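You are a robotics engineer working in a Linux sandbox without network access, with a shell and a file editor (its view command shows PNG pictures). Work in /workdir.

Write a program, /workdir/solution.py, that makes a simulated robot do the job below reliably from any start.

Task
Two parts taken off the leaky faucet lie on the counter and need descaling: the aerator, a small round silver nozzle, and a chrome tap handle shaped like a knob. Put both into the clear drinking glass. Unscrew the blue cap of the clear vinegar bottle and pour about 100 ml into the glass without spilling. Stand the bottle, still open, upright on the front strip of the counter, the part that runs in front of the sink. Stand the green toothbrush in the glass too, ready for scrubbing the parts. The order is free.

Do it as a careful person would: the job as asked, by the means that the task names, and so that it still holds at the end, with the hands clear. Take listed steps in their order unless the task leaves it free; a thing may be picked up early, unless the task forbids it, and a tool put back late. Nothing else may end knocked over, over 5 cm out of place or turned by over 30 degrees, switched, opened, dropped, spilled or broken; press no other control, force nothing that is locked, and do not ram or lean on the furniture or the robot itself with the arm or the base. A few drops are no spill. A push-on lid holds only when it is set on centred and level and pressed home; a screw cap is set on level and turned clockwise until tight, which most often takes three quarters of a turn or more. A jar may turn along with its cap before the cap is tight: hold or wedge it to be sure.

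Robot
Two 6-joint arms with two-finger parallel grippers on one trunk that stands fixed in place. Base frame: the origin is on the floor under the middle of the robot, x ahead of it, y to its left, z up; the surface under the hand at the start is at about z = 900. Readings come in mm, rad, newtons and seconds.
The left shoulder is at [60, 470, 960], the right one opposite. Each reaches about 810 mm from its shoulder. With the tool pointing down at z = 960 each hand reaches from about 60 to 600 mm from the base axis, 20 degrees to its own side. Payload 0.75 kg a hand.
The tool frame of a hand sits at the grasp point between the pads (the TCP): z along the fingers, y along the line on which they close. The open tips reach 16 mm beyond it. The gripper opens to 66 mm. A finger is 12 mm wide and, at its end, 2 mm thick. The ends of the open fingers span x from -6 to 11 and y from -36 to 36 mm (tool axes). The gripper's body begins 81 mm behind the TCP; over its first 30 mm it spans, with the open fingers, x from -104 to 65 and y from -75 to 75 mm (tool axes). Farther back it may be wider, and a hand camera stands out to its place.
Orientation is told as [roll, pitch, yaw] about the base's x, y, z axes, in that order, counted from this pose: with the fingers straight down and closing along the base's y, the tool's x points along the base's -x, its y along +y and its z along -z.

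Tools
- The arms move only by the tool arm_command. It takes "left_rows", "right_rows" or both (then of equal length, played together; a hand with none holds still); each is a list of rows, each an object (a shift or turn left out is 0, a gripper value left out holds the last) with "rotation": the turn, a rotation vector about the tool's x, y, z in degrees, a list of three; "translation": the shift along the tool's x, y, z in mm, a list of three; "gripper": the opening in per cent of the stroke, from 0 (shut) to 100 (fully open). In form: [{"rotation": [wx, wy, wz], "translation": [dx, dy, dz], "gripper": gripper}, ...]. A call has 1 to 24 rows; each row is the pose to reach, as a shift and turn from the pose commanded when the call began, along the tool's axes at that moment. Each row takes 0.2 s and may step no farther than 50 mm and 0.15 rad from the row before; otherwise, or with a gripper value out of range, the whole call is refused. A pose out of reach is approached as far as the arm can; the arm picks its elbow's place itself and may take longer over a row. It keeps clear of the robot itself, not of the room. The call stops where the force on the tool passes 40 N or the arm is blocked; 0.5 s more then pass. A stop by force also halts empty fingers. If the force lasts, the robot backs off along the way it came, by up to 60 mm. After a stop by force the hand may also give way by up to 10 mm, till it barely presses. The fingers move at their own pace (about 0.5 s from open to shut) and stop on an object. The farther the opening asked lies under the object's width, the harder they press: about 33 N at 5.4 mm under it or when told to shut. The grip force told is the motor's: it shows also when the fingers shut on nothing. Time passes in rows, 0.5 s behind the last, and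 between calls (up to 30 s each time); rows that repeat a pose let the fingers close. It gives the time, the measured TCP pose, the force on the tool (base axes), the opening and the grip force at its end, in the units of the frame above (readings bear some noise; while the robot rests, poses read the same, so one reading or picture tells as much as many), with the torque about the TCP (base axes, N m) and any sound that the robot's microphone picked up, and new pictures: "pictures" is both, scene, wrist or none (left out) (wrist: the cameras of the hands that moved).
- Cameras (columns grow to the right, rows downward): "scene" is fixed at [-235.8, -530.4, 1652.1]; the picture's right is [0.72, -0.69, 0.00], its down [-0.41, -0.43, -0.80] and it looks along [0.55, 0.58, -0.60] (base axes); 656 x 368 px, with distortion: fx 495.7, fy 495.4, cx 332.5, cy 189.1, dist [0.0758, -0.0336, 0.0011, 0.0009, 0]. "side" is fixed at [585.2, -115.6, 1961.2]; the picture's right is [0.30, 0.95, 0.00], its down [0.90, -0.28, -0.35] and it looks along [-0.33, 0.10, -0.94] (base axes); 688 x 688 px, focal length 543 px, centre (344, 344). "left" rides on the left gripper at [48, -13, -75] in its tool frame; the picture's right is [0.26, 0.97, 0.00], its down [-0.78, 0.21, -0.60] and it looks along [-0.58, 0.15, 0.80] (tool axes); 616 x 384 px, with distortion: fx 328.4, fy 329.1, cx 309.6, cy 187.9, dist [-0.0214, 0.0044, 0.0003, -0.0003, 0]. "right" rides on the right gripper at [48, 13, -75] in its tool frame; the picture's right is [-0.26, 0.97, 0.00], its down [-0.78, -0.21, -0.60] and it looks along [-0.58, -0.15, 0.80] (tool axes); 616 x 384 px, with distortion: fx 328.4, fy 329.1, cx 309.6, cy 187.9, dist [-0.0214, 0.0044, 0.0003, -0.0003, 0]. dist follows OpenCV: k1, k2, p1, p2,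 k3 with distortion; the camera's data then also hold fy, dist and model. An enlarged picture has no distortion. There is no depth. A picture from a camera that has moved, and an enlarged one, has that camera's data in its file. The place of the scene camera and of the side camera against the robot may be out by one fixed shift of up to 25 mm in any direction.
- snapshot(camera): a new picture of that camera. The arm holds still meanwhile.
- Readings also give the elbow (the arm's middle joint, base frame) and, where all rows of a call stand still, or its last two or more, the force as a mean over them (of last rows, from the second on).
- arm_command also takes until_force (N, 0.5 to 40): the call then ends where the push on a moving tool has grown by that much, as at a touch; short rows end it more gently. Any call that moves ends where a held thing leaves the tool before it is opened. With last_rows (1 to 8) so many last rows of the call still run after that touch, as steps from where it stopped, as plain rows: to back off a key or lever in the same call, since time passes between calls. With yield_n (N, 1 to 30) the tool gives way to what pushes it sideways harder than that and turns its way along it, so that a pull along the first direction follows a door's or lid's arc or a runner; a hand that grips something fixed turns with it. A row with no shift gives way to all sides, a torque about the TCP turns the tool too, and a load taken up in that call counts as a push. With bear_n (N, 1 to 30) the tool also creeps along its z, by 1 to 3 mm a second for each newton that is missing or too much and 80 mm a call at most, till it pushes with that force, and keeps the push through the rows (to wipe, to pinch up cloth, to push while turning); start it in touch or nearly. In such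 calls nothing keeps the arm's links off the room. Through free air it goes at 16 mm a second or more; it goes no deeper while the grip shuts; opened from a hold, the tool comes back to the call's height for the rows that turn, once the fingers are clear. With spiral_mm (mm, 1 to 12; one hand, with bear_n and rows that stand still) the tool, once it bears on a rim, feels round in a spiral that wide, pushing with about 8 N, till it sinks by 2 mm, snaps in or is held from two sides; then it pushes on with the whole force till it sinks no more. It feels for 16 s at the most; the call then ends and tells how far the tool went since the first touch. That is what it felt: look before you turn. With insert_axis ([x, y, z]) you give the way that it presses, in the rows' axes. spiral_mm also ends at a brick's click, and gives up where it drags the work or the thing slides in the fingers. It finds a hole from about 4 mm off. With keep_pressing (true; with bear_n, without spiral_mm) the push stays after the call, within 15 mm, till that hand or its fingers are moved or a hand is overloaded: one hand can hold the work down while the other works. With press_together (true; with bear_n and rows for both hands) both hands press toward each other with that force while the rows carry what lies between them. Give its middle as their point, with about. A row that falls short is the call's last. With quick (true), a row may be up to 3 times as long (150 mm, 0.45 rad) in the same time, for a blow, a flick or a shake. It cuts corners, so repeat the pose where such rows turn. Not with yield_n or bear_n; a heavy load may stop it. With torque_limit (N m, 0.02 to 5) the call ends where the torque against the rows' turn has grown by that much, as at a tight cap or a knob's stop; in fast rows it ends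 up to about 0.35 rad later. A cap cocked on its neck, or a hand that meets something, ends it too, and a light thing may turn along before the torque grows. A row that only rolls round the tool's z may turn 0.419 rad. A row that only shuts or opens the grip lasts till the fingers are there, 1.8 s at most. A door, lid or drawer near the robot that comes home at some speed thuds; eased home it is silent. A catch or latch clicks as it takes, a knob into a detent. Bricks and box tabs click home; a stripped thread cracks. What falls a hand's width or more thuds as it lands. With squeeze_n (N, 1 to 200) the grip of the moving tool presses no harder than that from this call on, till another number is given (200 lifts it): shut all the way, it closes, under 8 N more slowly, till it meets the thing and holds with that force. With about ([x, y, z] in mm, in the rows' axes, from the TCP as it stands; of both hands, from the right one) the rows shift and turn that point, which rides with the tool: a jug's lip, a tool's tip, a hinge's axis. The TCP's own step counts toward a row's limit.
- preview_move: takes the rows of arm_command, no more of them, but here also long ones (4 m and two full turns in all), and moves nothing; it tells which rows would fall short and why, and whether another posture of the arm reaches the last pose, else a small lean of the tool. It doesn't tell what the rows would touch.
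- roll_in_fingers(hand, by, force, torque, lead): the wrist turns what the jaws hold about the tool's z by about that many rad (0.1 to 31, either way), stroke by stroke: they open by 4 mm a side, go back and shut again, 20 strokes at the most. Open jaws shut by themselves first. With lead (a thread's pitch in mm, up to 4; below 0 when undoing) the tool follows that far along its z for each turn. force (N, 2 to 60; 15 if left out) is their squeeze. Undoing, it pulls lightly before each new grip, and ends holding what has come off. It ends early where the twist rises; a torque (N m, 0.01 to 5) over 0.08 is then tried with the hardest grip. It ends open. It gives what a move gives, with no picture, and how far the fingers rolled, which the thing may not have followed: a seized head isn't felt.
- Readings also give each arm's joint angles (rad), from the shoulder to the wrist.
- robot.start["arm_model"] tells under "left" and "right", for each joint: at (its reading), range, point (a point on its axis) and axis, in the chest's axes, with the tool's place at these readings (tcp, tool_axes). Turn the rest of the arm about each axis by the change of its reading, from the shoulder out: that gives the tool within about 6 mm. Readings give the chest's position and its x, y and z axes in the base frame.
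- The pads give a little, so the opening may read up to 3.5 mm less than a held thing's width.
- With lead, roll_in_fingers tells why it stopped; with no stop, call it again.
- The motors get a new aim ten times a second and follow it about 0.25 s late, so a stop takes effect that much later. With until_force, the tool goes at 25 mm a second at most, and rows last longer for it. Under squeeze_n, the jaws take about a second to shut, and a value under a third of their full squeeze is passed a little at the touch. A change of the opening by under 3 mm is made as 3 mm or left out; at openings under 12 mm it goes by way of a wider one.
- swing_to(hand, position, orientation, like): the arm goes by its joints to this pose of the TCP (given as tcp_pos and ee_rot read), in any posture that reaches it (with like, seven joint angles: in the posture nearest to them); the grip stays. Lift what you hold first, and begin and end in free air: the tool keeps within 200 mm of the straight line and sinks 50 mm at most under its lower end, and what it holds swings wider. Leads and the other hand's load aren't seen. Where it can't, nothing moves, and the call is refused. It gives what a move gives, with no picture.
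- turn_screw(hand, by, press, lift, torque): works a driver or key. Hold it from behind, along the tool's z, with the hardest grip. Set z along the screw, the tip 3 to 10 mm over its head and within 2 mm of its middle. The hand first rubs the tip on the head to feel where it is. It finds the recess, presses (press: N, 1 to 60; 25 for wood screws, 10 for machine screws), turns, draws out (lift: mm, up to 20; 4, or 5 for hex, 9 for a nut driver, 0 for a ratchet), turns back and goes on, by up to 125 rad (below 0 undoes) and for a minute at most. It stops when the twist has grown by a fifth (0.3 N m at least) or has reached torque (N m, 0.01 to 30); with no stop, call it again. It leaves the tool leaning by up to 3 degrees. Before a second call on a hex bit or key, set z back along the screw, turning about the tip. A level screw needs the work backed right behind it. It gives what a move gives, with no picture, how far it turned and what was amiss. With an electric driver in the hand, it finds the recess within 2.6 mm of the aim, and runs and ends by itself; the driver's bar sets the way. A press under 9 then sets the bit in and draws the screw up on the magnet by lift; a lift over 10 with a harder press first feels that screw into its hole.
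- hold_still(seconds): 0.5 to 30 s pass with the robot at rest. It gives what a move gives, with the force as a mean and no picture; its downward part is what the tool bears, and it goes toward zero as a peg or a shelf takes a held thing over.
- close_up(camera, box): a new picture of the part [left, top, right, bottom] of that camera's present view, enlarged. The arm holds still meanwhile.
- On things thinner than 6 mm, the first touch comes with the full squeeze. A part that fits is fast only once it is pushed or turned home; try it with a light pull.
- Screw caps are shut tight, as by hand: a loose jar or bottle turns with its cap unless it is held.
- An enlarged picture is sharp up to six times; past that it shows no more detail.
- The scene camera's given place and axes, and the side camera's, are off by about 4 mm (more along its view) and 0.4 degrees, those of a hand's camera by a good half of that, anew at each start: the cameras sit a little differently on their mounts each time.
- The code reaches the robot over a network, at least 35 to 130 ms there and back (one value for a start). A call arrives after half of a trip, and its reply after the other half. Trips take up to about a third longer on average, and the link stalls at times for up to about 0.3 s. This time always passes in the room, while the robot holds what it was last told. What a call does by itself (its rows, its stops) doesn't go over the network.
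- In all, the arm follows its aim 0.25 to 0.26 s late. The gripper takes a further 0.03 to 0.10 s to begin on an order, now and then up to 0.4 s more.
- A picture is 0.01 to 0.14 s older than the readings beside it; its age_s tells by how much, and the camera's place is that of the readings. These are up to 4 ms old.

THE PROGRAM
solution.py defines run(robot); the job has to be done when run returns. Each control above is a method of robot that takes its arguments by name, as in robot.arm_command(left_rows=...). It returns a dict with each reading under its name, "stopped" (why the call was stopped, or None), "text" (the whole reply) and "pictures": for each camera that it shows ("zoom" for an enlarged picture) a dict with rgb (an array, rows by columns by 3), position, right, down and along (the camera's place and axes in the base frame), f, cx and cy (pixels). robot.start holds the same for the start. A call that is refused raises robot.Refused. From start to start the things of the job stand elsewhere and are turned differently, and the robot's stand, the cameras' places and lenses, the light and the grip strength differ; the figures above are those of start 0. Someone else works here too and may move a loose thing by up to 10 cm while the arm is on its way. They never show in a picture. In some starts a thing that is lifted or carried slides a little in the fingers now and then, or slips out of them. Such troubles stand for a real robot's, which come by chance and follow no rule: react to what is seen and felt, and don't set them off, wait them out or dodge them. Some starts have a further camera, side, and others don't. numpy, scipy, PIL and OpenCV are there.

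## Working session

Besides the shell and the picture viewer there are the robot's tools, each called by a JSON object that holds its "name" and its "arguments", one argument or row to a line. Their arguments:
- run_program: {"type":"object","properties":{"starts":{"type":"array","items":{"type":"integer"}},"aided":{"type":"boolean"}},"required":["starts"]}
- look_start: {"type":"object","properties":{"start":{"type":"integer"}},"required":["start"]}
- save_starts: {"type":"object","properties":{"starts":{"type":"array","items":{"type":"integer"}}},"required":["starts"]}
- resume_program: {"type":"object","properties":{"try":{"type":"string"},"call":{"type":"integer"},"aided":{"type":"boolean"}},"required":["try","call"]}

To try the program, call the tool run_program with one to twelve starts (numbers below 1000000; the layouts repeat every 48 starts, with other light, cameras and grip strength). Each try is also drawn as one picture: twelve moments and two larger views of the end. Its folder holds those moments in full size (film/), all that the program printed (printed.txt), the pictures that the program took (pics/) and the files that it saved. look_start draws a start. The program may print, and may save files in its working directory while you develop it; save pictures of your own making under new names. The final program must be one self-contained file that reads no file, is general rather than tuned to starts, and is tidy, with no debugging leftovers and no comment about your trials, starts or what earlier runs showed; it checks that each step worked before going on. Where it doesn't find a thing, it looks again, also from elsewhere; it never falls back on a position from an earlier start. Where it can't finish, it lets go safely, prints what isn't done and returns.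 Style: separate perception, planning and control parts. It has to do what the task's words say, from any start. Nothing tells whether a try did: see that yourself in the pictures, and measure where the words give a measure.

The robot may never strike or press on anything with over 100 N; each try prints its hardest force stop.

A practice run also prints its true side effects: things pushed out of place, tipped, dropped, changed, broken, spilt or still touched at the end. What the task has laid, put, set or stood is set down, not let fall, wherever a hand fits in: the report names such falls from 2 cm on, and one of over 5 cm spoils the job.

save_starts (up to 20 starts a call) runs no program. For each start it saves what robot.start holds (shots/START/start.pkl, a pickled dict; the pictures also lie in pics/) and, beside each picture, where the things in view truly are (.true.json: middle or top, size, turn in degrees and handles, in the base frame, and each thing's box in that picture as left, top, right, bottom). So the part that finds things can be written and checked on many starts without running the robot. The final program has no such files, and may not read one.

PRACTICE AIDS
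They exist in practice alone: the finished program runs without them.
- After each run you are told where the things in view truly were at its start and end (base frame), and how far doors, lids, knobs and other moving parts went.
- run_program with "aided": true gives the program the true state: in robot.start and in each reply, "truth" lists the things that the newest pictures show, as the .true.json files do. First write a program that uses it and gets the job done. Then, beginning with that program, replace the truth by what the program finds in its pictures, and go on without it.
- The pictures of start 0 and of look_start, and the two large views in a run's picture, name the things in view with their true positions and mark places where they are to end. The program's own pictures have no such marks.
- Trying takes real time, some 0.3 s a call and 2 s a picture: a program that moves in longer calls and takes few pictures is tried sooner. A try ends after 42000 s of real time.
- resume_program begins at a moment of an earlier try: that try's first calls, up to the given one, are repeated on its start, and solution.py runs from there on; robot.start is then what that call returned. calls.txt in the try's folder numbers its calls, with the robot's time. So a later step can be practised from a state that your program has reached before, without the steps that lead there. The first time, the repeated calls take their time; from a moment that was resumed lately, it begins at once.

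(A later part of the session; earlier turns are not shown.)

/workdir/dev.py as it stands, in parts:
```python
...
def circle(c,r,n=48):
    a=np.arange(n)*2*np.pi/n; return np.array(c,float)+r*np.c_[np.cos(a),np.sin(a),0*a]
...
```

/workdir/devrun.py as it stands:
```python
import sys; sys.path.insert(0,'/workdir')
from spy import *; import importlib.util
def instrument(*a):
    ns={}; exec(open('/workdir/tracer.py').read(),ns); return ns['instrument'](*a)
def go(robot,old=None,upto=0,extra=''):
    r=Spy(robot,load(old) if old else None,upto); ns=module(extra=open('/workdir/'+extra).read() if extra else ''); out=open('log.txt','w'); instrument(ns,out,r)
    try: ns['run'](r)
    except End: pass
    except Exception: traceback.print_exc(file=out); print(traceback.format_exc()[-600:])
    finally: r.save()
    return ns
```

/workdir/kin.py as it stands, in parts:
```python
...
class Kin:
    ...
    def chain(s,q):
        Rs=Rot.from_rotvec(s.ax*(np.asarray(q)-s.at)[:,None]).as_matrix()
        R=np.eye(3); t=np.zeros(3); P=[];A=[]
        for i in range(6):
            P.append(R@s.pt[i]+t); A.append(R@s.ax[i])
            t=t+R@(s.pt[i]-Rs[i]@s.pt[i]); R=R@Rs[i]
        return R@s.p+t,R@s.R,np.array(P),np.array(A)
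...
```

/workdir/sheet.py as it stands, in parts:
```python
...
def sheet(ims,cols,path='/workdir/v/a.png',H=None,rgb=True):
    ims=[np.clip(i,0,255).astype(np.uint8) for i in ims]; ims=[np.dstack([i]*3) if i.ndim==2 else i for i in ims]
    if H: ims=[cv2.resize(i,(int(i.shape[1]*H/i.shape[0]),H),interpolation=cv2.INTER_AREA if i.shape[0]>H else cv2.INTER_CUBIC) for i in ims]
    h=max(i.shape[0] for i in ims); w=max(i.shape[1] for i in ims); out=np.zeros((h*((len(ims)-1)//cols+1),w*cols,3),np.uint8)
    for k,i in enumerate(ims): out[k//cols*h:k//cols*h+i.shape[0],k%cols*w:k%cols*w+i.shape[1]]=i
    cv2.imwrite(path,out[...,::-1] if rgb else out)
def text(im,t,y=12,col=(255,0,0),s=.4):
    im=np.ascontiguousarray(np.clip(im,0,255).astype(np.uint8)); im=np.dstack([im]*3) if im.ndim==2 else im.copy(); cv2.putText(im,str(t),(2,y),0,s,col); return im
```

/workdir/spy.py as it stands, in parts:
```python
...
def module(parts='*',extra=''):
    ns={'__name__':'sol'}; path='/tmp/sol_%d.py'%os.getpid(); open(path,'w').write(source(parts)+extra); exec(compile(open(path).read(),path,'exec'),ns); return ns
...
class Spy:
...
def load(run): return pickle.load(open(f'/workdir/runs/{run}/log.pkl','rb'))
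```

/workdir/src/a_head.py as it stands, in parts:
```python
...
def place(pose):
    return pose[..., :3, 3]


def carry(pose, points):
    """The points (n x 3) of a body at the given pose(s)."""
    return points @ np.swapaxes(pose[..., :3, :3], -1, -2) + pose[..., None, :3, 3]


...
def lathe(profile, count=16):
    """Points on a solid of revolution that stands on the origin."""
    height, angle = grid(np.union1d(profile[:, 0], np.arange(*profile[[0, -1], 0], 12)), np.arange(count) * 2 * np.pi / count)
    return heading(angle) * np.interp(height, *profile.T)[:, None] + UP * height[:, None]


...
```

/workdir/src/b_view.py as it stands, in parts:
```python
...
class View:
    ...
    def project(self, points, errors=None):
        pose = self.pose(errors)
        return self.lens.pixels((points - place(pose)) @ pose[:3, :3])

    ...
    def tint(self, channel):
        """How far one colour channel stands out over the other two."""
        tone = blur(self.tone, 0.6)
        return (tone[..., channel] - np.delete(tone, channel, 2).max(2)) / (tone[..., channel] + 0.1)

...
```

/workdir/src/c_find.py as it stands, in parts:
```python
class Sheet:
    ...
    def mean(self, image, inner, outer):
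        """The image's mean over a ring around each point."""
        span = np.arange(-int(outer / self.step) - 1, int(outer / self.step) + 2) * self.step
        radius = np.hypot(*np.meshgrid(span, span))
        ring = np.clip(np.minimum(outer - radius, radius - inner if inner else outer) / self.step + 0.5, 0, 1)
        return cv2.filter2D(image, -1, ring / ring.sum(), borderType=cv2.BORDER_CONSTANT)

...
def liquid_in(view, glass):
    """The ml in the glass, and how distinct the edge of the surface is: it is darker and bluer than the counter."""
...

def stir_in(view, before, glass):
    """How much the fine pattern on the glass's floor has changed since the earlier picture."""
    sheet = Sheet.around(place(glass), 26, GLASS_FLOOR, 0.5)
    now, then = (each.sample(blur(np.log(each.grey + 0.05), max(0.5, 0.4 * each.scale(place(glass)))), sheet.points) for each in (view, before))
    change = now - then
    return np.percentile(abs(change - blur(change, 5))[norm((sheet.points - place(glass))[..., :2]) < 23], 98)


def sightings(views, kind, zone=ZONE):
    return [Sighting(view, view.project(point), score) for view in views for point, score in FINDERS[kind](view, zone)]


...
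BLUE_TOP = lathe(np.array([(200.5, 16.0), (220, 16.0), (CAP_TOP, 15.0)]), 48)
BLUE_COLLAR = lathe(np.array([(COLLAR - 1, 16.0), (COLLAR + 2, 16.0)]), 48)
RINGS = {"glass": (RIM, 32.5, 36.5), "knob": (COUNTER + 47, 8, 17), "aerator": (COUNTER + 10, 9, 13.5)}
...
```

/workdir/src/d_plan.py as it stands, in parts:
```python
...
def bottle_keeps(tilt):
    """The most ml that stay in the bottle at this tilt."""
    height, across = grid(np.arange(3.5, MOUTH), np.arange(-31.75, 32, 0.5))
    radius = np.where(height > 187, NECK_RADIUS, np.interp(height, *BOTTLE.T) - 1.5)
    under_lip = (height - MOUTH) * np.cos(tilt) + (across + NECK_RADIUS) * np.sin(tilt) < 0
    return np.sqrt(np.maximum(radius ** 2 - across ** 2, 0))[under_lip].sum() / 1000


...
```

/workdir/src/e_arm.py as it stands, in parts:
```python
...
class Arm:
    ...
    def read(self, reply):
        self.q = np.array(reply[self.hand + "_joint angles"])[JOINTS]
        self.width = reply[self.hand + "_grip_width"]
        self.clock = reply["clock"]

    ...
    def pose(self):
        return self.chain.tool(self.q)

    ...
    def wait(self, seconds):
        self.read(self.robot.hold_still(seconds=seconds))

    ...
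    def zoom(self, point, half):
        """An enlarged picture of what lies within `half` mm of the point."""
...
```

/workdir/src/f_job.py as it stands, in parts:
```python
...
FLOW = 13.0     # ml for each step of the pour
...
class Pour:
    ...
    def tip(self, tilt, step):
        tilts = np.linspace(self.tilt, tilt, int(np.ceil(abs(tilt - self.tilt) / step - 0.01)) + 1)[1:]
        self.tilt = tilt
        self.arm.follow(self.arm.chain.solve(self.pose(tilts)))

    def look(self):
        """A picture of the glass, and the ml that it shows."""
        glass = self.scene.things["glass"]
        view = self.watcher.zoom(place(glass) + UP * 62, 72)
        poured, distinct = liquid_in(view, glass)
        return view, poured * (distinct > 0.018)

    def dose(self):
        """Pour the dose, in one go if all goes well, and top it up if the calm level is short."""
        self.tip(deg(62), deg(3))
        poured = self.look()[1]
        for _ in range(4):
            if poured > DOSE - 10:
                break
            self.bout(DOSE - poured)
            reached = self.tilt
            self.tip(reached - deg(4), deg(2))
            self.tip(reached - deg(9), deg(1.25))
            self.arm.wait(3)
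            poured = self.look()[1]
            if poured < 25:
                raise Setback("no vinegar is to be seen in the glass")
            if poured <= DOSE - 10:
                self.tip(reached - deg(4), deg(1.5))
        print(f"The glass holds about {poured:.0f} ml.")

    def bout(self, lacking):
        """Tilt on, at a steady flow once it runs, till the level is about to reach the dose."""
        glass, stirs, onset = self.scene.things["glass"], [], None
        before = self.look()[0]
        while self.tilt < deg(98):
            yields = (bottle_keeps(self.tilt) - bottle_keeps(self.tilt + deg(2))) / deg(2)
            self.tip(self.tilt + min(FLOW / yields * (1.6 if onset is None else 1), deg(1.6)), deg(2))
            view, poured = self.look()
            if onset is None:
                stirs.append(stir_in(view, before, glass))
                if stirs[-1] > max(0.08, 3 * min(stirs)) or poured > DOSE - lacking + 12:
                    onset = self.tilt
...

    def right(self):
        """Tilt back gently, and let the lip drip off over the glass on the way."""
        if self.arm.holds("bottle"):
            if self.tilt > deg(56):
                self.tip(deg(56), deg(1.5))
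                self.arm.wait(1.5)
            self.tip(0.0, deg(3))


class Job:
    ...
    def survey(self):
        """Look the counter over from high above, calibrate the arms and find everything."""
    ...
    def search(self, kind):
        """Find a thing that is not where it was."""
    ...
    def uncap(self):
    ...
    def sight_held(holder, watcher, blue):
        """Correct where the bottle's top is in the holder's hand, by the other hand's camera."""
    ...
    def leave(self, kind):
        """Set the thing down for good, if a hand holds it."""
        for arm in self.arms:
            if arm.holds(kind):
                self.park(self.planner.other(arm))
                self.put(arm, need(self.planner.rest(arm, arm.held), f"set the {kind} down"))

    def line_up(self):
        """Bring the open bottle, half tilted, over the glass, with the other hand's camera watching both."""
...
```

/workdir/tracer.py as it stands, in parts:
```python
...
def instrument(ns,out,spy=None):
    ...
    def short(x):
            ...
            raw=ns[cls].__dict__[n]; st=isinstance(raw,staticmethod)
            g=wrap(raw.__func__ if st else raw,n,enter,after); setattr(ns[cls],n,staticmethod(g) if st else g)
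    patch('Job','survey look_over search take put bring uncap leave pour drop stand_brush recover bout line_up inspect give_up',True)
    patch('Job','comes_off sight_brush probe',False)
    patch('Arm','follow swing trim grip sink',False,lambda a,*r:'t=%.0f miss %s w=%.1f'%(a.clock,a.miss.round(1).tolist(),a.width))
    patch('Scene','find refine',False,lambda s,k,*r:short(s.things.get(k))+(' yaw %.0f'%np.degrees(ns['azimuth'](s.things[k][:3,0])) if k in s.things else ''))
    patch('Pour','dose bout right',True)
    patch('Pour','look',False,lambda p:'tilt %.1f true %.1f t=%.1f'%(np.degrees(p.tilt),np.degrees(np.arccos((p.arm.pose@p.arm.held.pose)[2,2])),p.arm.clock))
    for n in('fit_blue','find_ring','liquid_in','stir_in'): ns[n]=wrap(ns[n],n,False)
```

View /workdir/v/a.png

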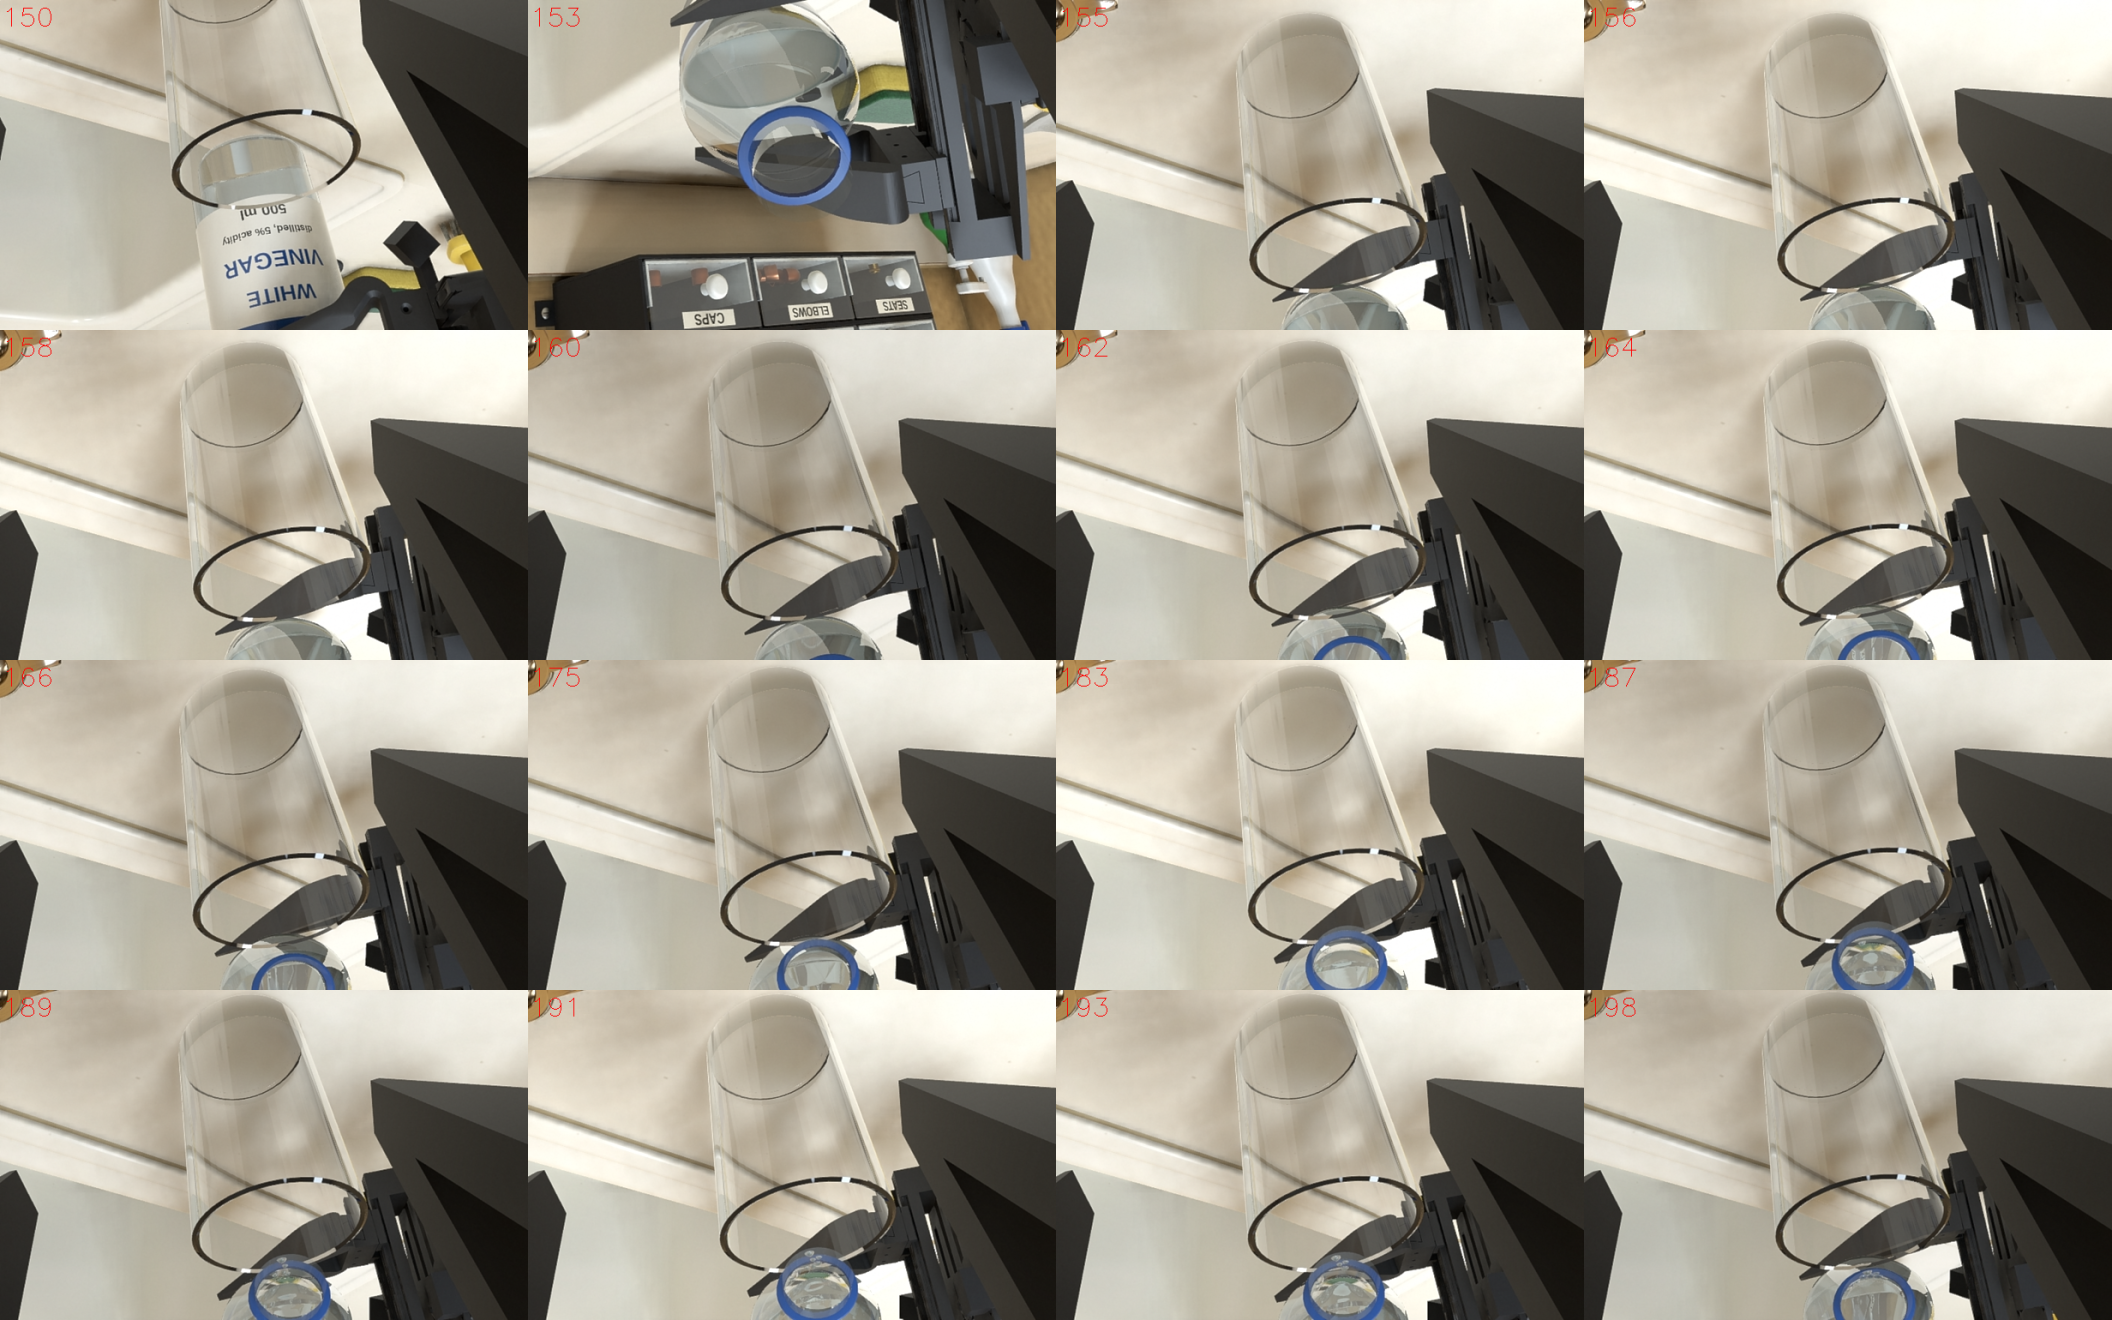

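```bash
cd /workdir && export OMP_NUM_THREADS=1 OPENBLAS_NUM_THREADS=1 && ./lg 026_start0 survey pour | head -60; cat > t1.py <<'E'
from sv import *
import devrun,io
old=load('026_start0')
r=Spy(None,old,10**6); ns=module()
keep={}
orig=ns['fit_blue']
def fb(view,points,**k):
    res=orig(view,points,**k); keep['last']=(view,points,res); return res
ns['fit_blue']=fb
job=ns['Job'](r); job.survey(); job.uncap(); job.leave('cap'); p=job.line_up(); p.tip(deg(56),deg(4)); h0=p.arm.held
job.sight_held(p.arm,p.watcher,BLUE_COLLAR)
v,pts,res=keep['last']; print(res, v.eye, pts.mean(0), (inv(h0.pose))[:3], inv(p.arm.held.pose)[:3])
im=v.rgb.copy()
for P,c in((pts,(255,0,0)),(pts+res[0],(0,255,0))):
    for x in v.project(P): cv2.circle(im,tuple(int(a) for a in x),1,c,-1)
for st in(30,10,3,1): print(st,orig(v,pts,steady=st))
for e in old[::-1]:
    if not isinstance(e['reply'],str) and 'left_joint angles' in e['reply']: p.arm.read(e['reply']); break
for h in(h0,p.arm.held): print('end middle',carry(p.arm.pose@h.pose,UP[None]*109))
sheet([im,np.clip(v.tint(2),0,.35)*700],2)
E
python t1.py
```

```text
#0 survey 
 #58 find bottle (   ) -> True P[415, 63, 900] yaw 0
 #58 find glass (   ) -> True P[436, -66, 900] yaw 0
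 #58 find toothbrush (   ) -> True P[362, 184, 900] yaw 114
 #58 find aerator (   ) -> True P[296, -255, 900] yaw 0
 #58 find knob (   ) -> True P[432, -191, 900] yaw 125
#58 uncap 
 #58 take bottle
   #65 fit_blue arr -> ([-0.06, -0.53, 1.51] 0.722) 
  #65 refine bottle -> True P[415, 63, 900] yaw 0
   #68 fit_blue arr -> ([-0.41, 0.59, 1.35] 0.756) 
  #68 refine bottle -> True P[415, 63, 900] yaw 0
 #87 fit_blue arr -> ([1.71, 3.01, -3.99] 0.856) 
 #91 fit_blue arr -> ([0.23, -0.1, -0.53] 0.844) 
 #102 comes_off L R -> True 
#103 leave cap
 #103 put R P[432, -430, 918]
#116 pour 
(array([ 9. , 12.3, -2.6]), np.float64(0.5666666666666667)) [ 298.3 -213.4 1124. ] [ 456.7  -44.6 1070. ] [[ -0.   -0.    1.   15.3]
 [  0.    1.    0.   -1.8]
 [ -1.   -0.    0.  125.3]] [[ -0.    0.    1.   17.9]
 [  0.    1.    0.   -8.2]
 [ -1.   -0.    0.  139.1]]
30 (array([ 9. , 12.3, -2.6]), np.float64(0.5666666666666667))
10 (array([ 8.5, 11.5, -2.4]), np.float64(0.5666666666666667))
3 (array([ 9.2, 12.8, -2.7]), np.float64(0.5888888888888889))
1 (array([ 8.7, 11.9, -2.5]), np.float64(0.5777777777777777))
end middle [[ 496.4   -9.5 1066. ]]
end middle [[ 499.1   -3.2 1052.2]]
```

View /workdir/v/a.png

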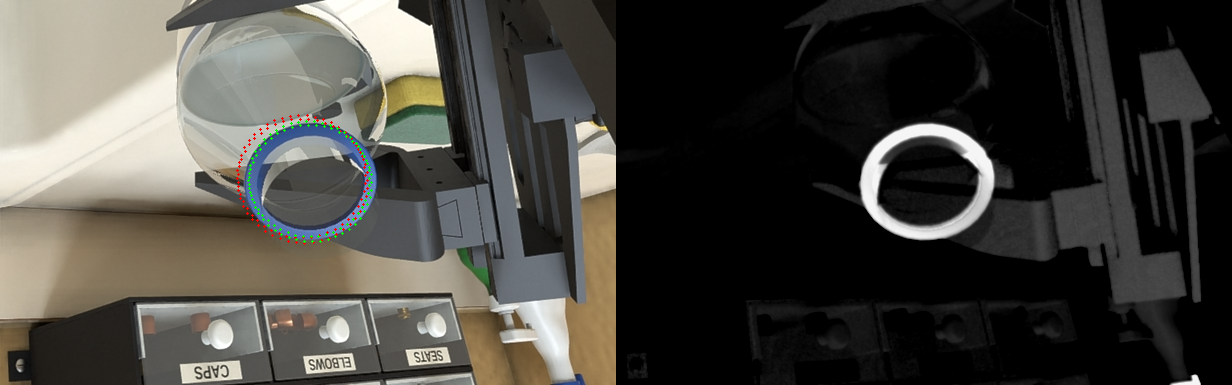

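```bash
cd /workdir && python - <<'E'
import re
p='src/c_find.py'; s=open(p).read()
s=s.replace("lathe(np.array([(COLLAR - 1, 16.0), (COLLAR + 2, 16.0)]), 48)","lathe(np.array([(COLLAR - 1, 15.0), (COLLAR + 2, 15.0)]), 48)")
a=s.index("def stir_in"); b=s.index("def sightings"); s=s[:a]+s[b:]
open(p,'w').write(s)
p='src/f_job.py'; s=open(p).read()
a=s.index("    def look(self):"); b=s.index("    def right(self):")
s=s[:a]+'''    def look(self):
        """The ml that the glass shows."""
        glass = self.scene.things["glass"]
        poured, distinct = liquid_in(self.watcher.zoom(place(glass) + UP * 62, 72), glass)
        return poured * (distinct > 0.018)

    def dose(self):
        """Pour the dose, in one go if all goes well, and top it up if the calm level is short."""
        self.tip(deg(62), deg(3))
        poured = self.look()
        for _ in range(4):
            if poured > DOSE - 10:
                break
            self.bout(DOSE - poured)
            reached = self.tilt
            self.tip(reached - deg(4), deg(2))
            self.tip(reached - deg(9), deg(1.25))
            self.arm.wait(3)
            poured = self.look()
            if poured <= DOSE - 10:
                self.tip(reached - deg(4), deg(1.5))
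        print(f"The glass holds about {poured:.0f} ml.")

    def bout(self, lacking):
        """Tilt on, at a steady flow once it runs, till the level is about to reach the dose."""
        onset = None
        while self.tilt < deg(98):
            yields = (bottle_keeps(self.tilt) - bottle_keeps(self.tilt + deg(2))) / deg(2)
            self.tip(self.tilt + min(FLOW / yields * (1.4 if onset is None else 1), deg(1.6)), deg(2))
            poured = self.look()
            if onset is None and poured > DOSE - lacking + 3:
                onset = self.tilt
            if onset is not None:
                if poured > DOSE - min(13, lacking / 2) or bottle_keeps(onset) - bottle_keeps(self.tilt) > 1.5 * lacking + 10:
                    return

'''+s[b:]
open(p,'w').write(s)
p='tracer.py'; s=open(p).read()
s=s.replace("'liquid_in','stir_in'","'liquid_in'")
open(p,'w').write(s)
E
cat > lg <<'E'
#!/bin/bash
# lg RUN [from-pattern] [to-pattern] : compact log
f=$(ls -d /workdir/runs/$1* | head -1)/log.txt
sed -n "/${2:-survey}/,/${3:-NOEND}/p" $f | grep -v "#[0-9]* \(swing\|trim\|follow\|grip\|find_ring\|sink\)" | python3 -c "
import sys,re
o=[];p=[];last=''
for l in sys.stdin:
    l=l.rstrip()
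    m=re.search(r'liquid_in .*-> \((\S+) (\S+)\)',l)
    if m: last='%.0f/%.0f'%(float(m[1]),1000*float(m[2])); continue
    m=re.search(r'look .*tilt (\S+)',l)
    if m: p.append(m[1]+':'+last); continue
    if p: print('   ',' '.join(p)); p=[]
    print(l[:130])
if p: print('   ',' '.join(p))"
E
```

```text
(no output)
```

{"name": "run_program", "arguments": {
  "starts": [0]
}}

```text
start 0: the program ran to its end; ended at 533 s after 421 calls; force stops 0; side effects: toothbrush is still touched; picture: runs/027_start0/film.png
truly, at the start (base frame, mm): aerator middle [295.0, -256.0, 905.0], turned 157.0 degrees; glass middle [434.0, -65.0, 955.0], turned -43.0 degrees; cold tap handle middle [427.0, -187.0, 924.0], turned 129.0 degrees; vinegar bottle middle [413.0, 64.0, 1009.0], turned -51.0 degrees; counter front strip top [385.0, -100.0, 900.0], turned -90.0 degrees; toothbrush middle [345.0, 217.0, 908.0], turned 114.0 degrees; scrubbing brush middle [560.0, 388.0, 942.0], turned -87.0 degrees; vinegar bottle cap middle [413.0, 64.0, 1113.0], turned -51.0 degrees
truly, at the end (base frame, mm): aerator middle [445.0, -54.0, 921.0], turned 165.0 degrees; glass middle [434.0, -65.0, 955.0], turned -43.0 degrees; cold tap handle middle [432.0, -67.0, 947.0], turned 48.0 degrees; vinegar bottle middle [453.0, 110.0, 1009.0], turned -45.0 degrees; counter front strip top [385.0, -100.0, 900.0], turned -90.0 degrees; toothbrush middle [414.0, -57.0, 1095.0], turned -149.0 degrees
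truly, parts that move: right sink cupboard door turns from 0 (shut) to 100 (open) degrees: 0 at the start, 0 to 0 on the way, 0 at the end; spout outlet turns from 0 (shut) to 0 (open) degrees: 0 at the start, 0 to 0 on the way, 0 at the end; swing spout turns from -60 (shut) to 60 (open) degrees: 17 at the start, 17 to 17 on the way, 17 at the end; left sink cupboard door turns from 0 (shut) to 100 (open) degrees: 0 at the start, 0 to 0 on the way, 0 at the end
The glass holds about 111 ml.
back (most recent call last):
  File "/workdir/devrun.py", line 7, in go
    try: ns['run'](r)
         ~~~~~~~~~^^^
  File "/tmp/sol_6265.py", line 1643, in run
    job.stand_brush()
    ~~~~~~~~~~~~~~~^^
  File "<string>", line 24, in g
  File "/tmp/sol_6265.py", line 1627, in stand_brush
    arm, way = self.bring("toothbrush", self.planner.stand)
               ~~~~~~~~~~^^^^^^^^^^^^^^^^^^^^^^^^^^^^^^^^^^
  File "<string>", line 24, in g
  File "/tmp/sol_6265.py", line 1532, in bring
    raise Setback("the glass does not stay in its place")
sol.Setback: the glass does not stay in its place
```

```bash
cd /workdir && ./lg 027 '#116 pour' | head -70; grep -n "find_ring" runs/027_start0/log.txt | tail -12; ls runs/027_start0/pics | tail -70 | grep png | tr '\n' ' '
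```

```text
203:    #214 find_ring [296.42, -255.21, 910.0] 22 9 13.5 -> ([295.11, -256.78, 910.0] 0.607) 
207:    #218 find_ring [295.11, -256.78, 910.0] 22 9 13.5 -> ([295.02, -256.42, 910.0] 0.57) 
223:   #236 find_ring [435.65, -64.44, 1010.0] 22 32.5 36.5 -> ([435.94, -64.59, 1010.0] 0.466) 
227:   #241 find_ring [435.94, -64.59, 1010.0] 22 32.5 36.5 -> ([436.51, -64.78, 1010.0] 0.355) 
239:    #251 find_ring [432.38, -191.19, 947.0] 22 8 17 -> ([431.06, -189.86, 947.0] 0.504) 
243:    #253 find_ring [431.06, -189.86, 947.0] 22 8 17 -> ([431.24, -190.09, 947.0] 0.52) 
252:   #261 find_ring [436.51, -64.78, 1010.0] 22 32.5 36.5 -> ([435.6, -65.61, 1010.0] 0.359) 
256:   #266 find_ring [435.6, -65.61, 1010.0] 22 32.5 36.5 -> ([433.58, -66.73, 1010.0] 0.24) 
294:   #311 find_ring [433.58, -66.73, 1010.0] 22 32.5 36.5 -> ([433.58, -66.73, 1010.0] 0) 
310:   #341 find_ring [435.91, -65.66, 1010.0] 22 32.5 36.5 -> ([435.91, -65.66, 1010.0] 0) 
325:   #370 find_ring [435.85, -65.67, 1010.0] 22 32.5 36.5 -> ([435.85, -65.67, 1010.0] 0) 
340:   #396 find_ring [435.92, -65.57, 1010.0] 22 32.5 36.5 -> ([435.92, -65.57, 1010.0] 0) 
356_right.png 359_right.png 362_right.png 366_right.png 369_right.png 372_right.png 375_right.png 378_right.png 383_left.png 388_right.png 391_right.png 394_right.png 397_right.png 400_right.png 403_right.png 407_right.png 410_right.png 414_left.png 418_right.png 421_right.png 424_right.png 428_right.png 431_right.png 434_right.png 437_right.png 440_right.png 441_left.png 445_right.png 449_right.png 452_right.png 455_right.png 458_right.png 461_right.png 464_right.png 467_right.png 
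```

```bash
cd /workdir && ./lg 027 'line_up' 'take toothbrush'| head -70; ./lg 027 'take toothbrush' | head -20; cat > pics.py <<'E'
"""pics.py RUN cols H call call ... : sheet of the pictures taken at those calls (log numbering)"""
import sys; from spy import *; from sheet import *
run=sorted(glob.glob('/workdir/runs/'+sys.argv[1]+'*'))[0].split('/')[-1]; L=load(run)
have=[i for i,e in enumerate(L) if e['name'] in('snapshot','close_up') and not isinstance(e['reply'],str)]
ns=[]
for a in sys.argv[4:]:
    if ':' in a: lo,hi,*st=a.split(':'); ns+=[i for i in have if int(lo)<=i<=int(hi or 1e9)][::int(st[0]) if st else 1]
    else: ns.append(min(have,key=lambda i:abs(i-int(a))))
sheet([text(list(L[n]['reply']['pictures'].values())[0]['rgb'],n,26,s=.9) for n in ns],int(sys.argv[2]),H=int(sys.argv[3]))
E
python pics.py 027 4 260 172 176 180 184 188 192 246 266 271 311
```

```text
 #117 line_up
  #126 refine glass -> True P[436, -64, 900] yaw 0
 #128 fit_blue arr -> ([9.67, 2.93, -5.28] 0.6)
 #128 dose
    62.0:105/7
  #130 bout 100
    63.6:114/4 65.2:105/5 66.8:108/5 68.4:93/4 70.0:92/4 71.6:108/4 73.2:88/4 74.8:89/4 76.4:90/4 77.6:86/3 78.6:88/3 79.5:86/4 80.4:86/3 81.2:89/3 82.0:83/3 82.7:86/3 83.5:179/4 84.3:8/9 85.0:15/10 85.8:19/28 86.4:30/54 86.9:41/67 87.5:57/83 88.1:67/75 88.7:83/76 89.3:102/76 80.3:111/101
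 #186 right
#189 leave bottle
 #191 put L P[467, 99, 1025]
#208 drop aerator
 #208 bring aerator
  #208 take aerator
   #214 refine aerator -> True P[295, -257, 900] yaw 0
   #218 refine aerator -> True P[295, -256, 900] yaw 0
  #236 refine glass -> True P[436, -65, 900] yaw 0
  #241 refine glass -> True P[437, -65, 900] yaw 0
#247 drop knob
 #247 bring knob
  #247 take knob
   #251 refine knob -> True P[431, -190, 900] yaw 125
   #253 refine knob -> True P[431, -190, 900] yaw 125
  #261 refine glass -> True P[436, -66, 900] yaw 0
  #266 refine glass -> True P[434, -67, 900] yaw 0
#272 stand_brush
 #272 bring toothbrush
  #272 take toothbrush
  #272 take toothbrush
   #278 refine toothbrush -> True P[361, 184, 900] yaw 115
   #283 refine toothbrush -> True P[361, 184, 900] yaw 115
  #311 refine glass -> False P[434, -67, 900] yaw 0
  #312 search glass
   #312 look_over
   #336 find glass (   ) -> True P[436, -66, 900] yaw 0
  #341 refine glass -> False P[436, -66, 900] yaw 0
  #342 search glass
   #342 look_over
   #366 find glass (   ) -> True P[436, -66, 900] yaw 0
  #370 refine glass -> False P[436, -66, 900] yaw 0
  #371 search glass
   #371 look_over
   #395 find glass (   ) -> True P[436, -66, 900] yaw 0
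  #396 refine glass -> False P[436, -66, 900] yaw 0
  #397 search glass
   #397 look_over
   #421 find glass (   ) -> True P[436, -65, 900] yaw 0
 !! bring Setback the glass does not stay in its place
```

View /workdir/v/a.png

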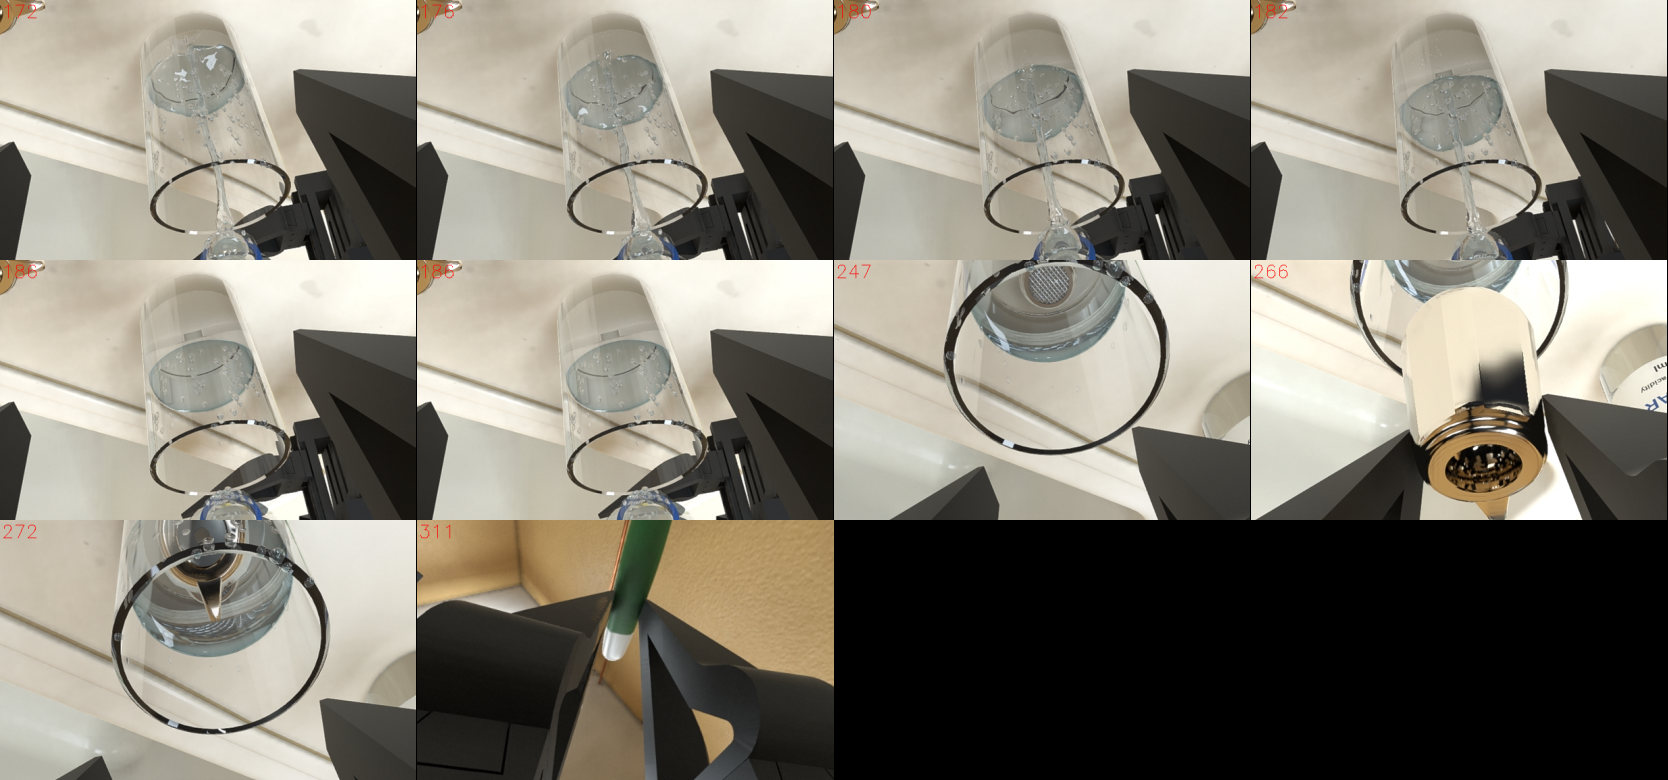

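```bash
cd /workdir && export OMP_NUM_THREADS=1 OPENBLAS_NUM_THREADS=1 && sed -i 's/026_start0/027_start0/' t1.py && python t1.py; ./lg 027 survey line_up | grep fit_blue
```

```text
(array([ 9.7,  2.9, -5.3]), np.float64(0.6)) [ 298.5 -212.  1123.3] [ 457.5  -44.  1070.9] [[ -0.   -0.    1.   18.9]
 [  0.    1.   -0.   -1.2]
 [ -1.   -0.    0.  115.1]] [[ -0.    0.    1.   14.1]
 [  0.    1.   -0.   -2. ]
 [ -1.   -0.    0.  125.4]]
30 (array([ 9.7,  2.9, -5.3]), np.float64(0.6))
10 (array([ 8.9,  2.4, -5. ]), np.float64(0.5222222222222223))
3 (array([ 8.4,  1.9, -4.9]), np.float64(0.5111111111111111))
1 (array([ 8.8,  2.4, -5. ]), np.float64(0.5333333333333333))
end middle [[ 393.4  -30.8 1142.6]]
end middle [[ 398.5  -34.7 1133.2]]
   #65 fit_blue arr -> ([-0.0, 0.01, 1.58] 0.722)
   #70 fit_blue arr -> ([-0.32, -0.05, 1.33] 0.767)
 #89 fit_blue arr -> ([-0.87, 3.61, 5.74] 0.833)
 #91 fit_blue arr -> ([0.14, 0.1, 0.19] 0.811)
```

View /workdir/v/a.png

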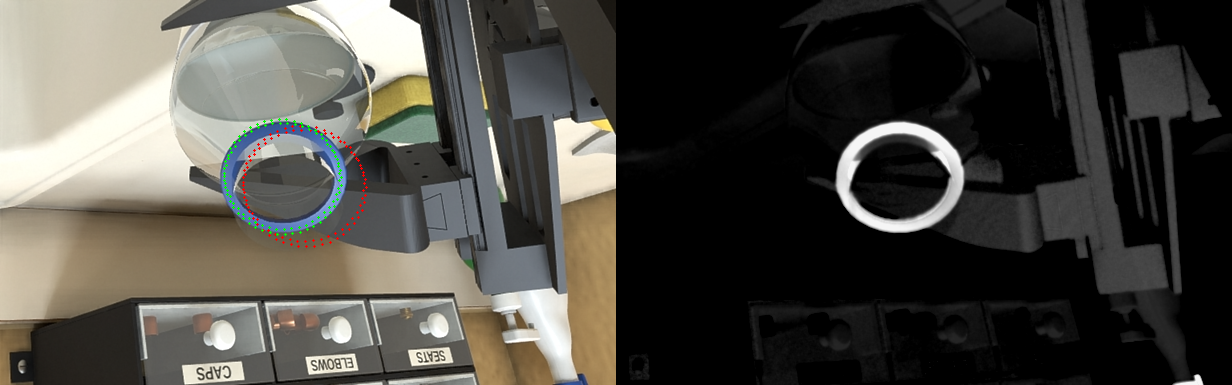

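```bash
cd /workdir && export OMP_NUM_THREADS=1 OPENBLAS_NUM_THREADS=1 && cat > t1.py <<'E'
from sv import *
ims=[]
for run in('026_start0','027_start0'):
    old=load(run)
    r=Spy(None,old,10**6); ns=module()
    keep=[]
    orig=ns['fit_blue']
    def fb(view,points,**k):
        res=orig(view,points,**k); keep.append((view,points,res)); return res
    ns['fit_blue']=fb
    job=ns['Job'](r); job.survey(); 
    for a in job.arms: print(np.degrees(a.chain.error[:9]).round(2),a.chain.error[9:],np.degrees(a.camera.skew[:3]).round(2),a.camera.skew[3:])
    job.uncap()
    for v,pts,res in keep[2:]:
        print(res,v.eye,pts.mean(0)); im=v.rgb.copy()
        for P,c in((pts,(255,0,0)),(pts+res[0],(0,255,0))):
            h=cv2.convexHull(v.project(P).astype(np.float32))[:,0]
            for x in h: cv2.circle(im,tuple(int(a) for a in x),1,c,-1)
        ims.append(im)
sheet(ims,2)
E
python t1.py
```

```text
[-0.1  0.   0.2  0.6 -1.6 -4.7  0.1 -0.1  0.1] [-3.9  0.2  1.9] [ 0.  -0.1  0. ] [-0.7  0.4 -0. ]
[-0.1  0.   0.2  1.1  0.1 -0.6 -0.1 -0.2 -0.4] [1.3 0.2 0.9] [-0.3 -0.1 -0. ] [ 0.7  0.6 -3.6]
(array([ 1.7,  3. , -4. ]), np.float64(0.8555555555555555)) [ 164.  -208.7 1261. ] [ 210.1 -136.4 1135. ]
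(array([ 0.2, -0.1, -0.5]), np.float64(0.8444444444444444)) [ 167.9 -198.  1227.5] [ 211.9 -133.4 1131. ]
[-0.1 -0.1  0.3  0.6 -1.6 -4.6  0.1 -0.2  0.2] [-3.5  0.1  1.2] [-0.  -0.1  0. ] [-0.8  0.3 -0.3]
[-0.1  0.2  0.2  1.1  0.1 -0.6 -0.1 -0.4 -0.4] [1.2 0.5 1.5] [-0.2 -0.1 -0. ] [ 0.6  0.5 -3.5]
(array([-0.9,  3.6,  5.7]), np.float64(0.8333333333333334)) [ 164.6 -208.8 1260.1] [ 209.5 -137.  1133.7]
(array([0.1, 0.1, 0.2]), np.float64(0.8111111111111111)) [ 165.7 -197.5 1235. ] [ 208.6 -133.4 1139.4]
```

View /workdir/v/a.png

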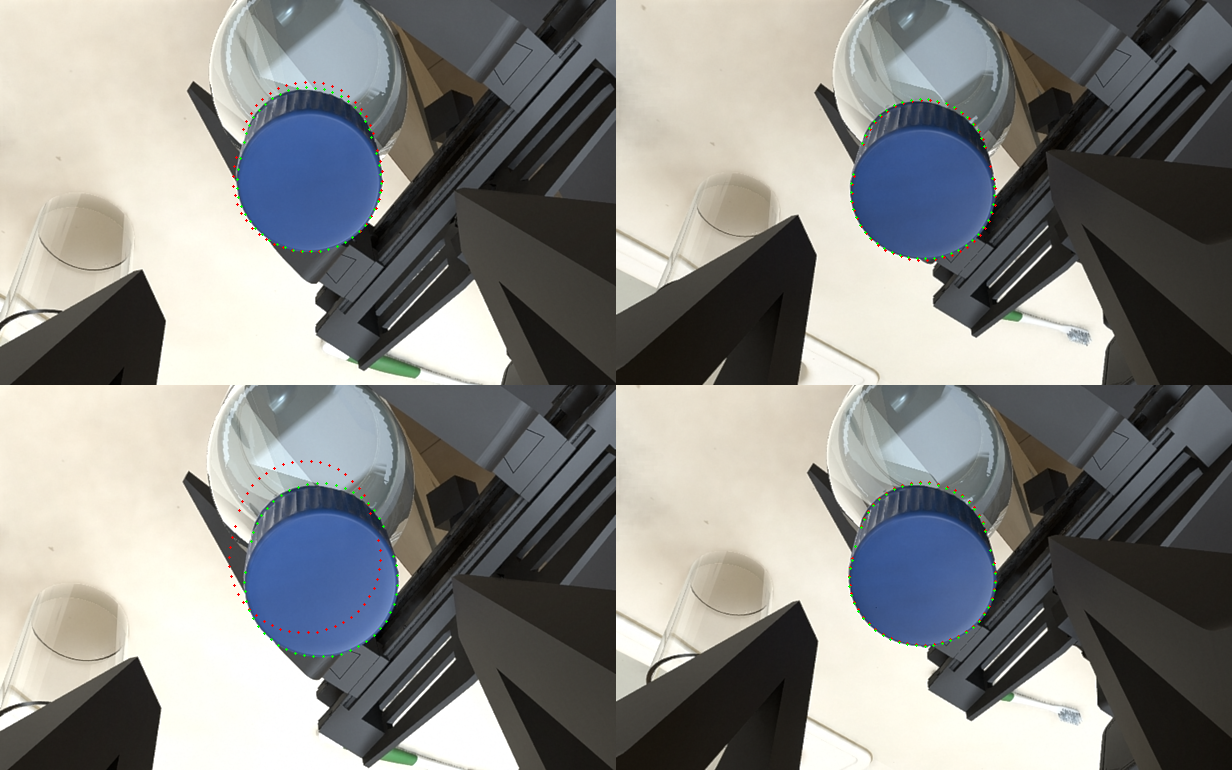

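```bash
cd /workdir && for r in 026 027; do sed -n '/take bottle/,/comes_off/p' runs/${r}_start0/log.txt | cut -c1-110 | head -36; echo; done
```

```text
 #58 take bottle
  #59 grip L 66 ->  t=85 miss [4.2, 1.8, -2.4] w=65.9
  #61 swing L q[49, -7, 134, -1, -36, 5] ->  t=90 miss [-0.1, -1.0, 0.3] w=65.9
  #64 trim L ->  t=93 miss [-0.3, 0.0, -0.3] w=65.9
   #65 fit_blue arr -> ([-0.06, -0.53, 1.51] 0.722) 
  #65 refine bottle -> True P[415, 63, 900] yaw 0
  #66 follow L arr ->  t=95 miss [-1.0, 1.1, -1.6] w=65.9
  #67 trim L ->  t=96 miss [0.5, -0.3, -0.4] w=65.9
   #68 fit_blue arr -> ([-0.41, 0.59, 1.35] 0.756) 
  #68 refine bottle -> True P[415, 63, 900] yaw 0
  #69 follow L arr ->  t=98 miss [-1.1, 0.5, -0.3] w=65.9
  #72 trim L ->  t=101 miss [-1.6, -0.8, 1.5] w=65.9
  #73 follow L arr ->  t=104 miss [1.2, 0.6, 1.2] w=65.9
  #74 grip L 0 ->  t=106 miss [-0.2, 0.3, -0.9] w=53.0
  #75 follow L arr ->  t=107 miss [-1.6, -1.3, -1.2] w=53.0
 #76 follow L arr ->  t=109 miss [1.3, -0.3, -1.3] w=53.0
 #77 follow L arr ->  t=112 miss [0.6, -0.0, -3.2] w=53.0
 #80 trim L ->  t=116 miss [0.1, 0.7, -0.3] w=53.0
 #81 grip R 50 ->  t=117 miss [4.4, -2.1, -1.8] w=50.0
 #83 swing R q[66, -7, 72, -1, 99, 1] ->  t=121 miss [-0.2, -0.5, -1.3] w=50.0
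 #86 trim R ->  t=124 miss [0.8, -0.5, 0.5] w=50.0
 #87 fit_blue arr -> ([1.71, 3.01, -3.99] 0.856) 
 #88 follow R arr ->  t=126 miss [0.4, 1.4, -0.4] w=50.0
 #90 trim R ->  t=128 miss [-0.7, -0.2, -0.2] w=50.0
 #91 fit_blue arr -> ([0.23, -0.1, -0.53] 0.844) 
 #92 follow R arr ->  t=129 miss [-0.4, 0.1, 0.5] w=50.0
 #93 follow R arr ->  t=134 miss [0.8, -0.4, -0.5] w=50.0
 #94 follow R arr ->  t=135 miss [0.1, 0.5, 0.1] w=50.0
 #96 trim R ->  t=137 miss [0.2, -0.2, 0.9] w=50.0
 #97 grip R 0 ->  t=139 miss [0.7, -0.0, 0.4] w=30.0
 #99 follow R arr ->  t=148 miss [1.5, 0.7, 0.1] w=30.0
  #101 follow R arr ->  t=150 miss [-0.1, -0.2, 0.7] w=30.0
 #102 comes_off L R -> True 

 #58 take bottle
  #59 grip L 66 ->  t=82 miss [3.4, 2.0, -1.6] w=65.9
  #61 swing L q[49, -7, 134, -1, -35, 5] ->  t=87 miss [-0.5, -0.9, -0.7] w=65.9
  #64 trim L ->  t=90 miss [0.1, 0.6, 0.5] w=65.9
   #65 fit_blue arr -> ([-0.0, 0.01, 1.58] 0.722) 
  #65 refine bottle -> True P[415, 64, 900] yaw 0
  #66 follow L arr ->  t=91 miss [-0.8, 1.2, -2.1] w=65.9
  #69 trim L ->  t=95 miss [-0.1, 0.2, -0.6] w=65.9
   #70 fit_blue arr -> ([-0.32, -0.05, 1.33] 0.767) 
  #70 refine bottle -> True P[415, 64, 900] yaw 0
  #71 follow L arr ->  t=97 miss [-1.4, 0.8, -1.3] w=65.9
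  #74 trim L ->  t=100 miss [2.2, 1.3, -2.0] w=65.9
  #75 follow L arr ->  t=103 miss [-0.9, -0.6, -0.4] w=65.9
  #76 grip L 0 ->  t=105 miss [-1.5, -1.2, 0.4] w=53.0
  #77 follow L arr ->  t=107 miss [1.1, 0.4, -0.6] w=52.8
 #78 follow L arr ->  t=108 miss [1.1, -0.5, -0.7] w=52.8
 #79 follow L arr ->  t=112 miss [-0.6, -0.4, -1.7] w=52.8
 #82 trim L ->  t=115 miss [-1.0, 0.3, -1.7] w=52.8
 #83 grip R 50 ->  t=116 miss [4.7, -1.8, -2.7] w=50.0
 #85 swing R q[66, -7, 73, 0, 99, 0] ->  t=120 miss [0.6, -0.5, -2.0] w=50.0
 #88 trim R ->  t=124 miss [1.8, -0.4, 0.7] w=50.0
 #89 fit_blue arr -> ([-0.87, 3.61, 5.74] 0.833) 
 #90 follow R arr ->  t=125 miss [-0.8, 0.4, -0.1] w=50.0
 #90 trim R ->  t=125 miss [-0.8, 0.4, -0.1] w=50.0
 #91 fit_blue arr -> ([0.14, 0.1, 0.19] 0.811) 
 #92 follow R arr ->  t=126 miss [0.2, 0.1, -0.6] w=50.0
 #93 follow R arr ->  t=131 miss [1.3, 0.1, 1.1] w=50.0
 #94 follow R arr ->  t=132 miss [-1.3, 0.8, 0.0] w=50.0
 #97 trim R ->  t=135 miss [0.5, 0.3, 1.6] w=50.0
 #98 grip R 0 ->  t=137 miss [-0.0, 0.8, 1.4] w=30.0
 #100 follow R arr ->  t=146 miss [0.1, -0.7, 1.5] w=30.0
  #102 follow R arr ->  t=149 miss [-1.0, 0.8, -0.0] w=30.0
 #103 comes_off L R -> True 
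```

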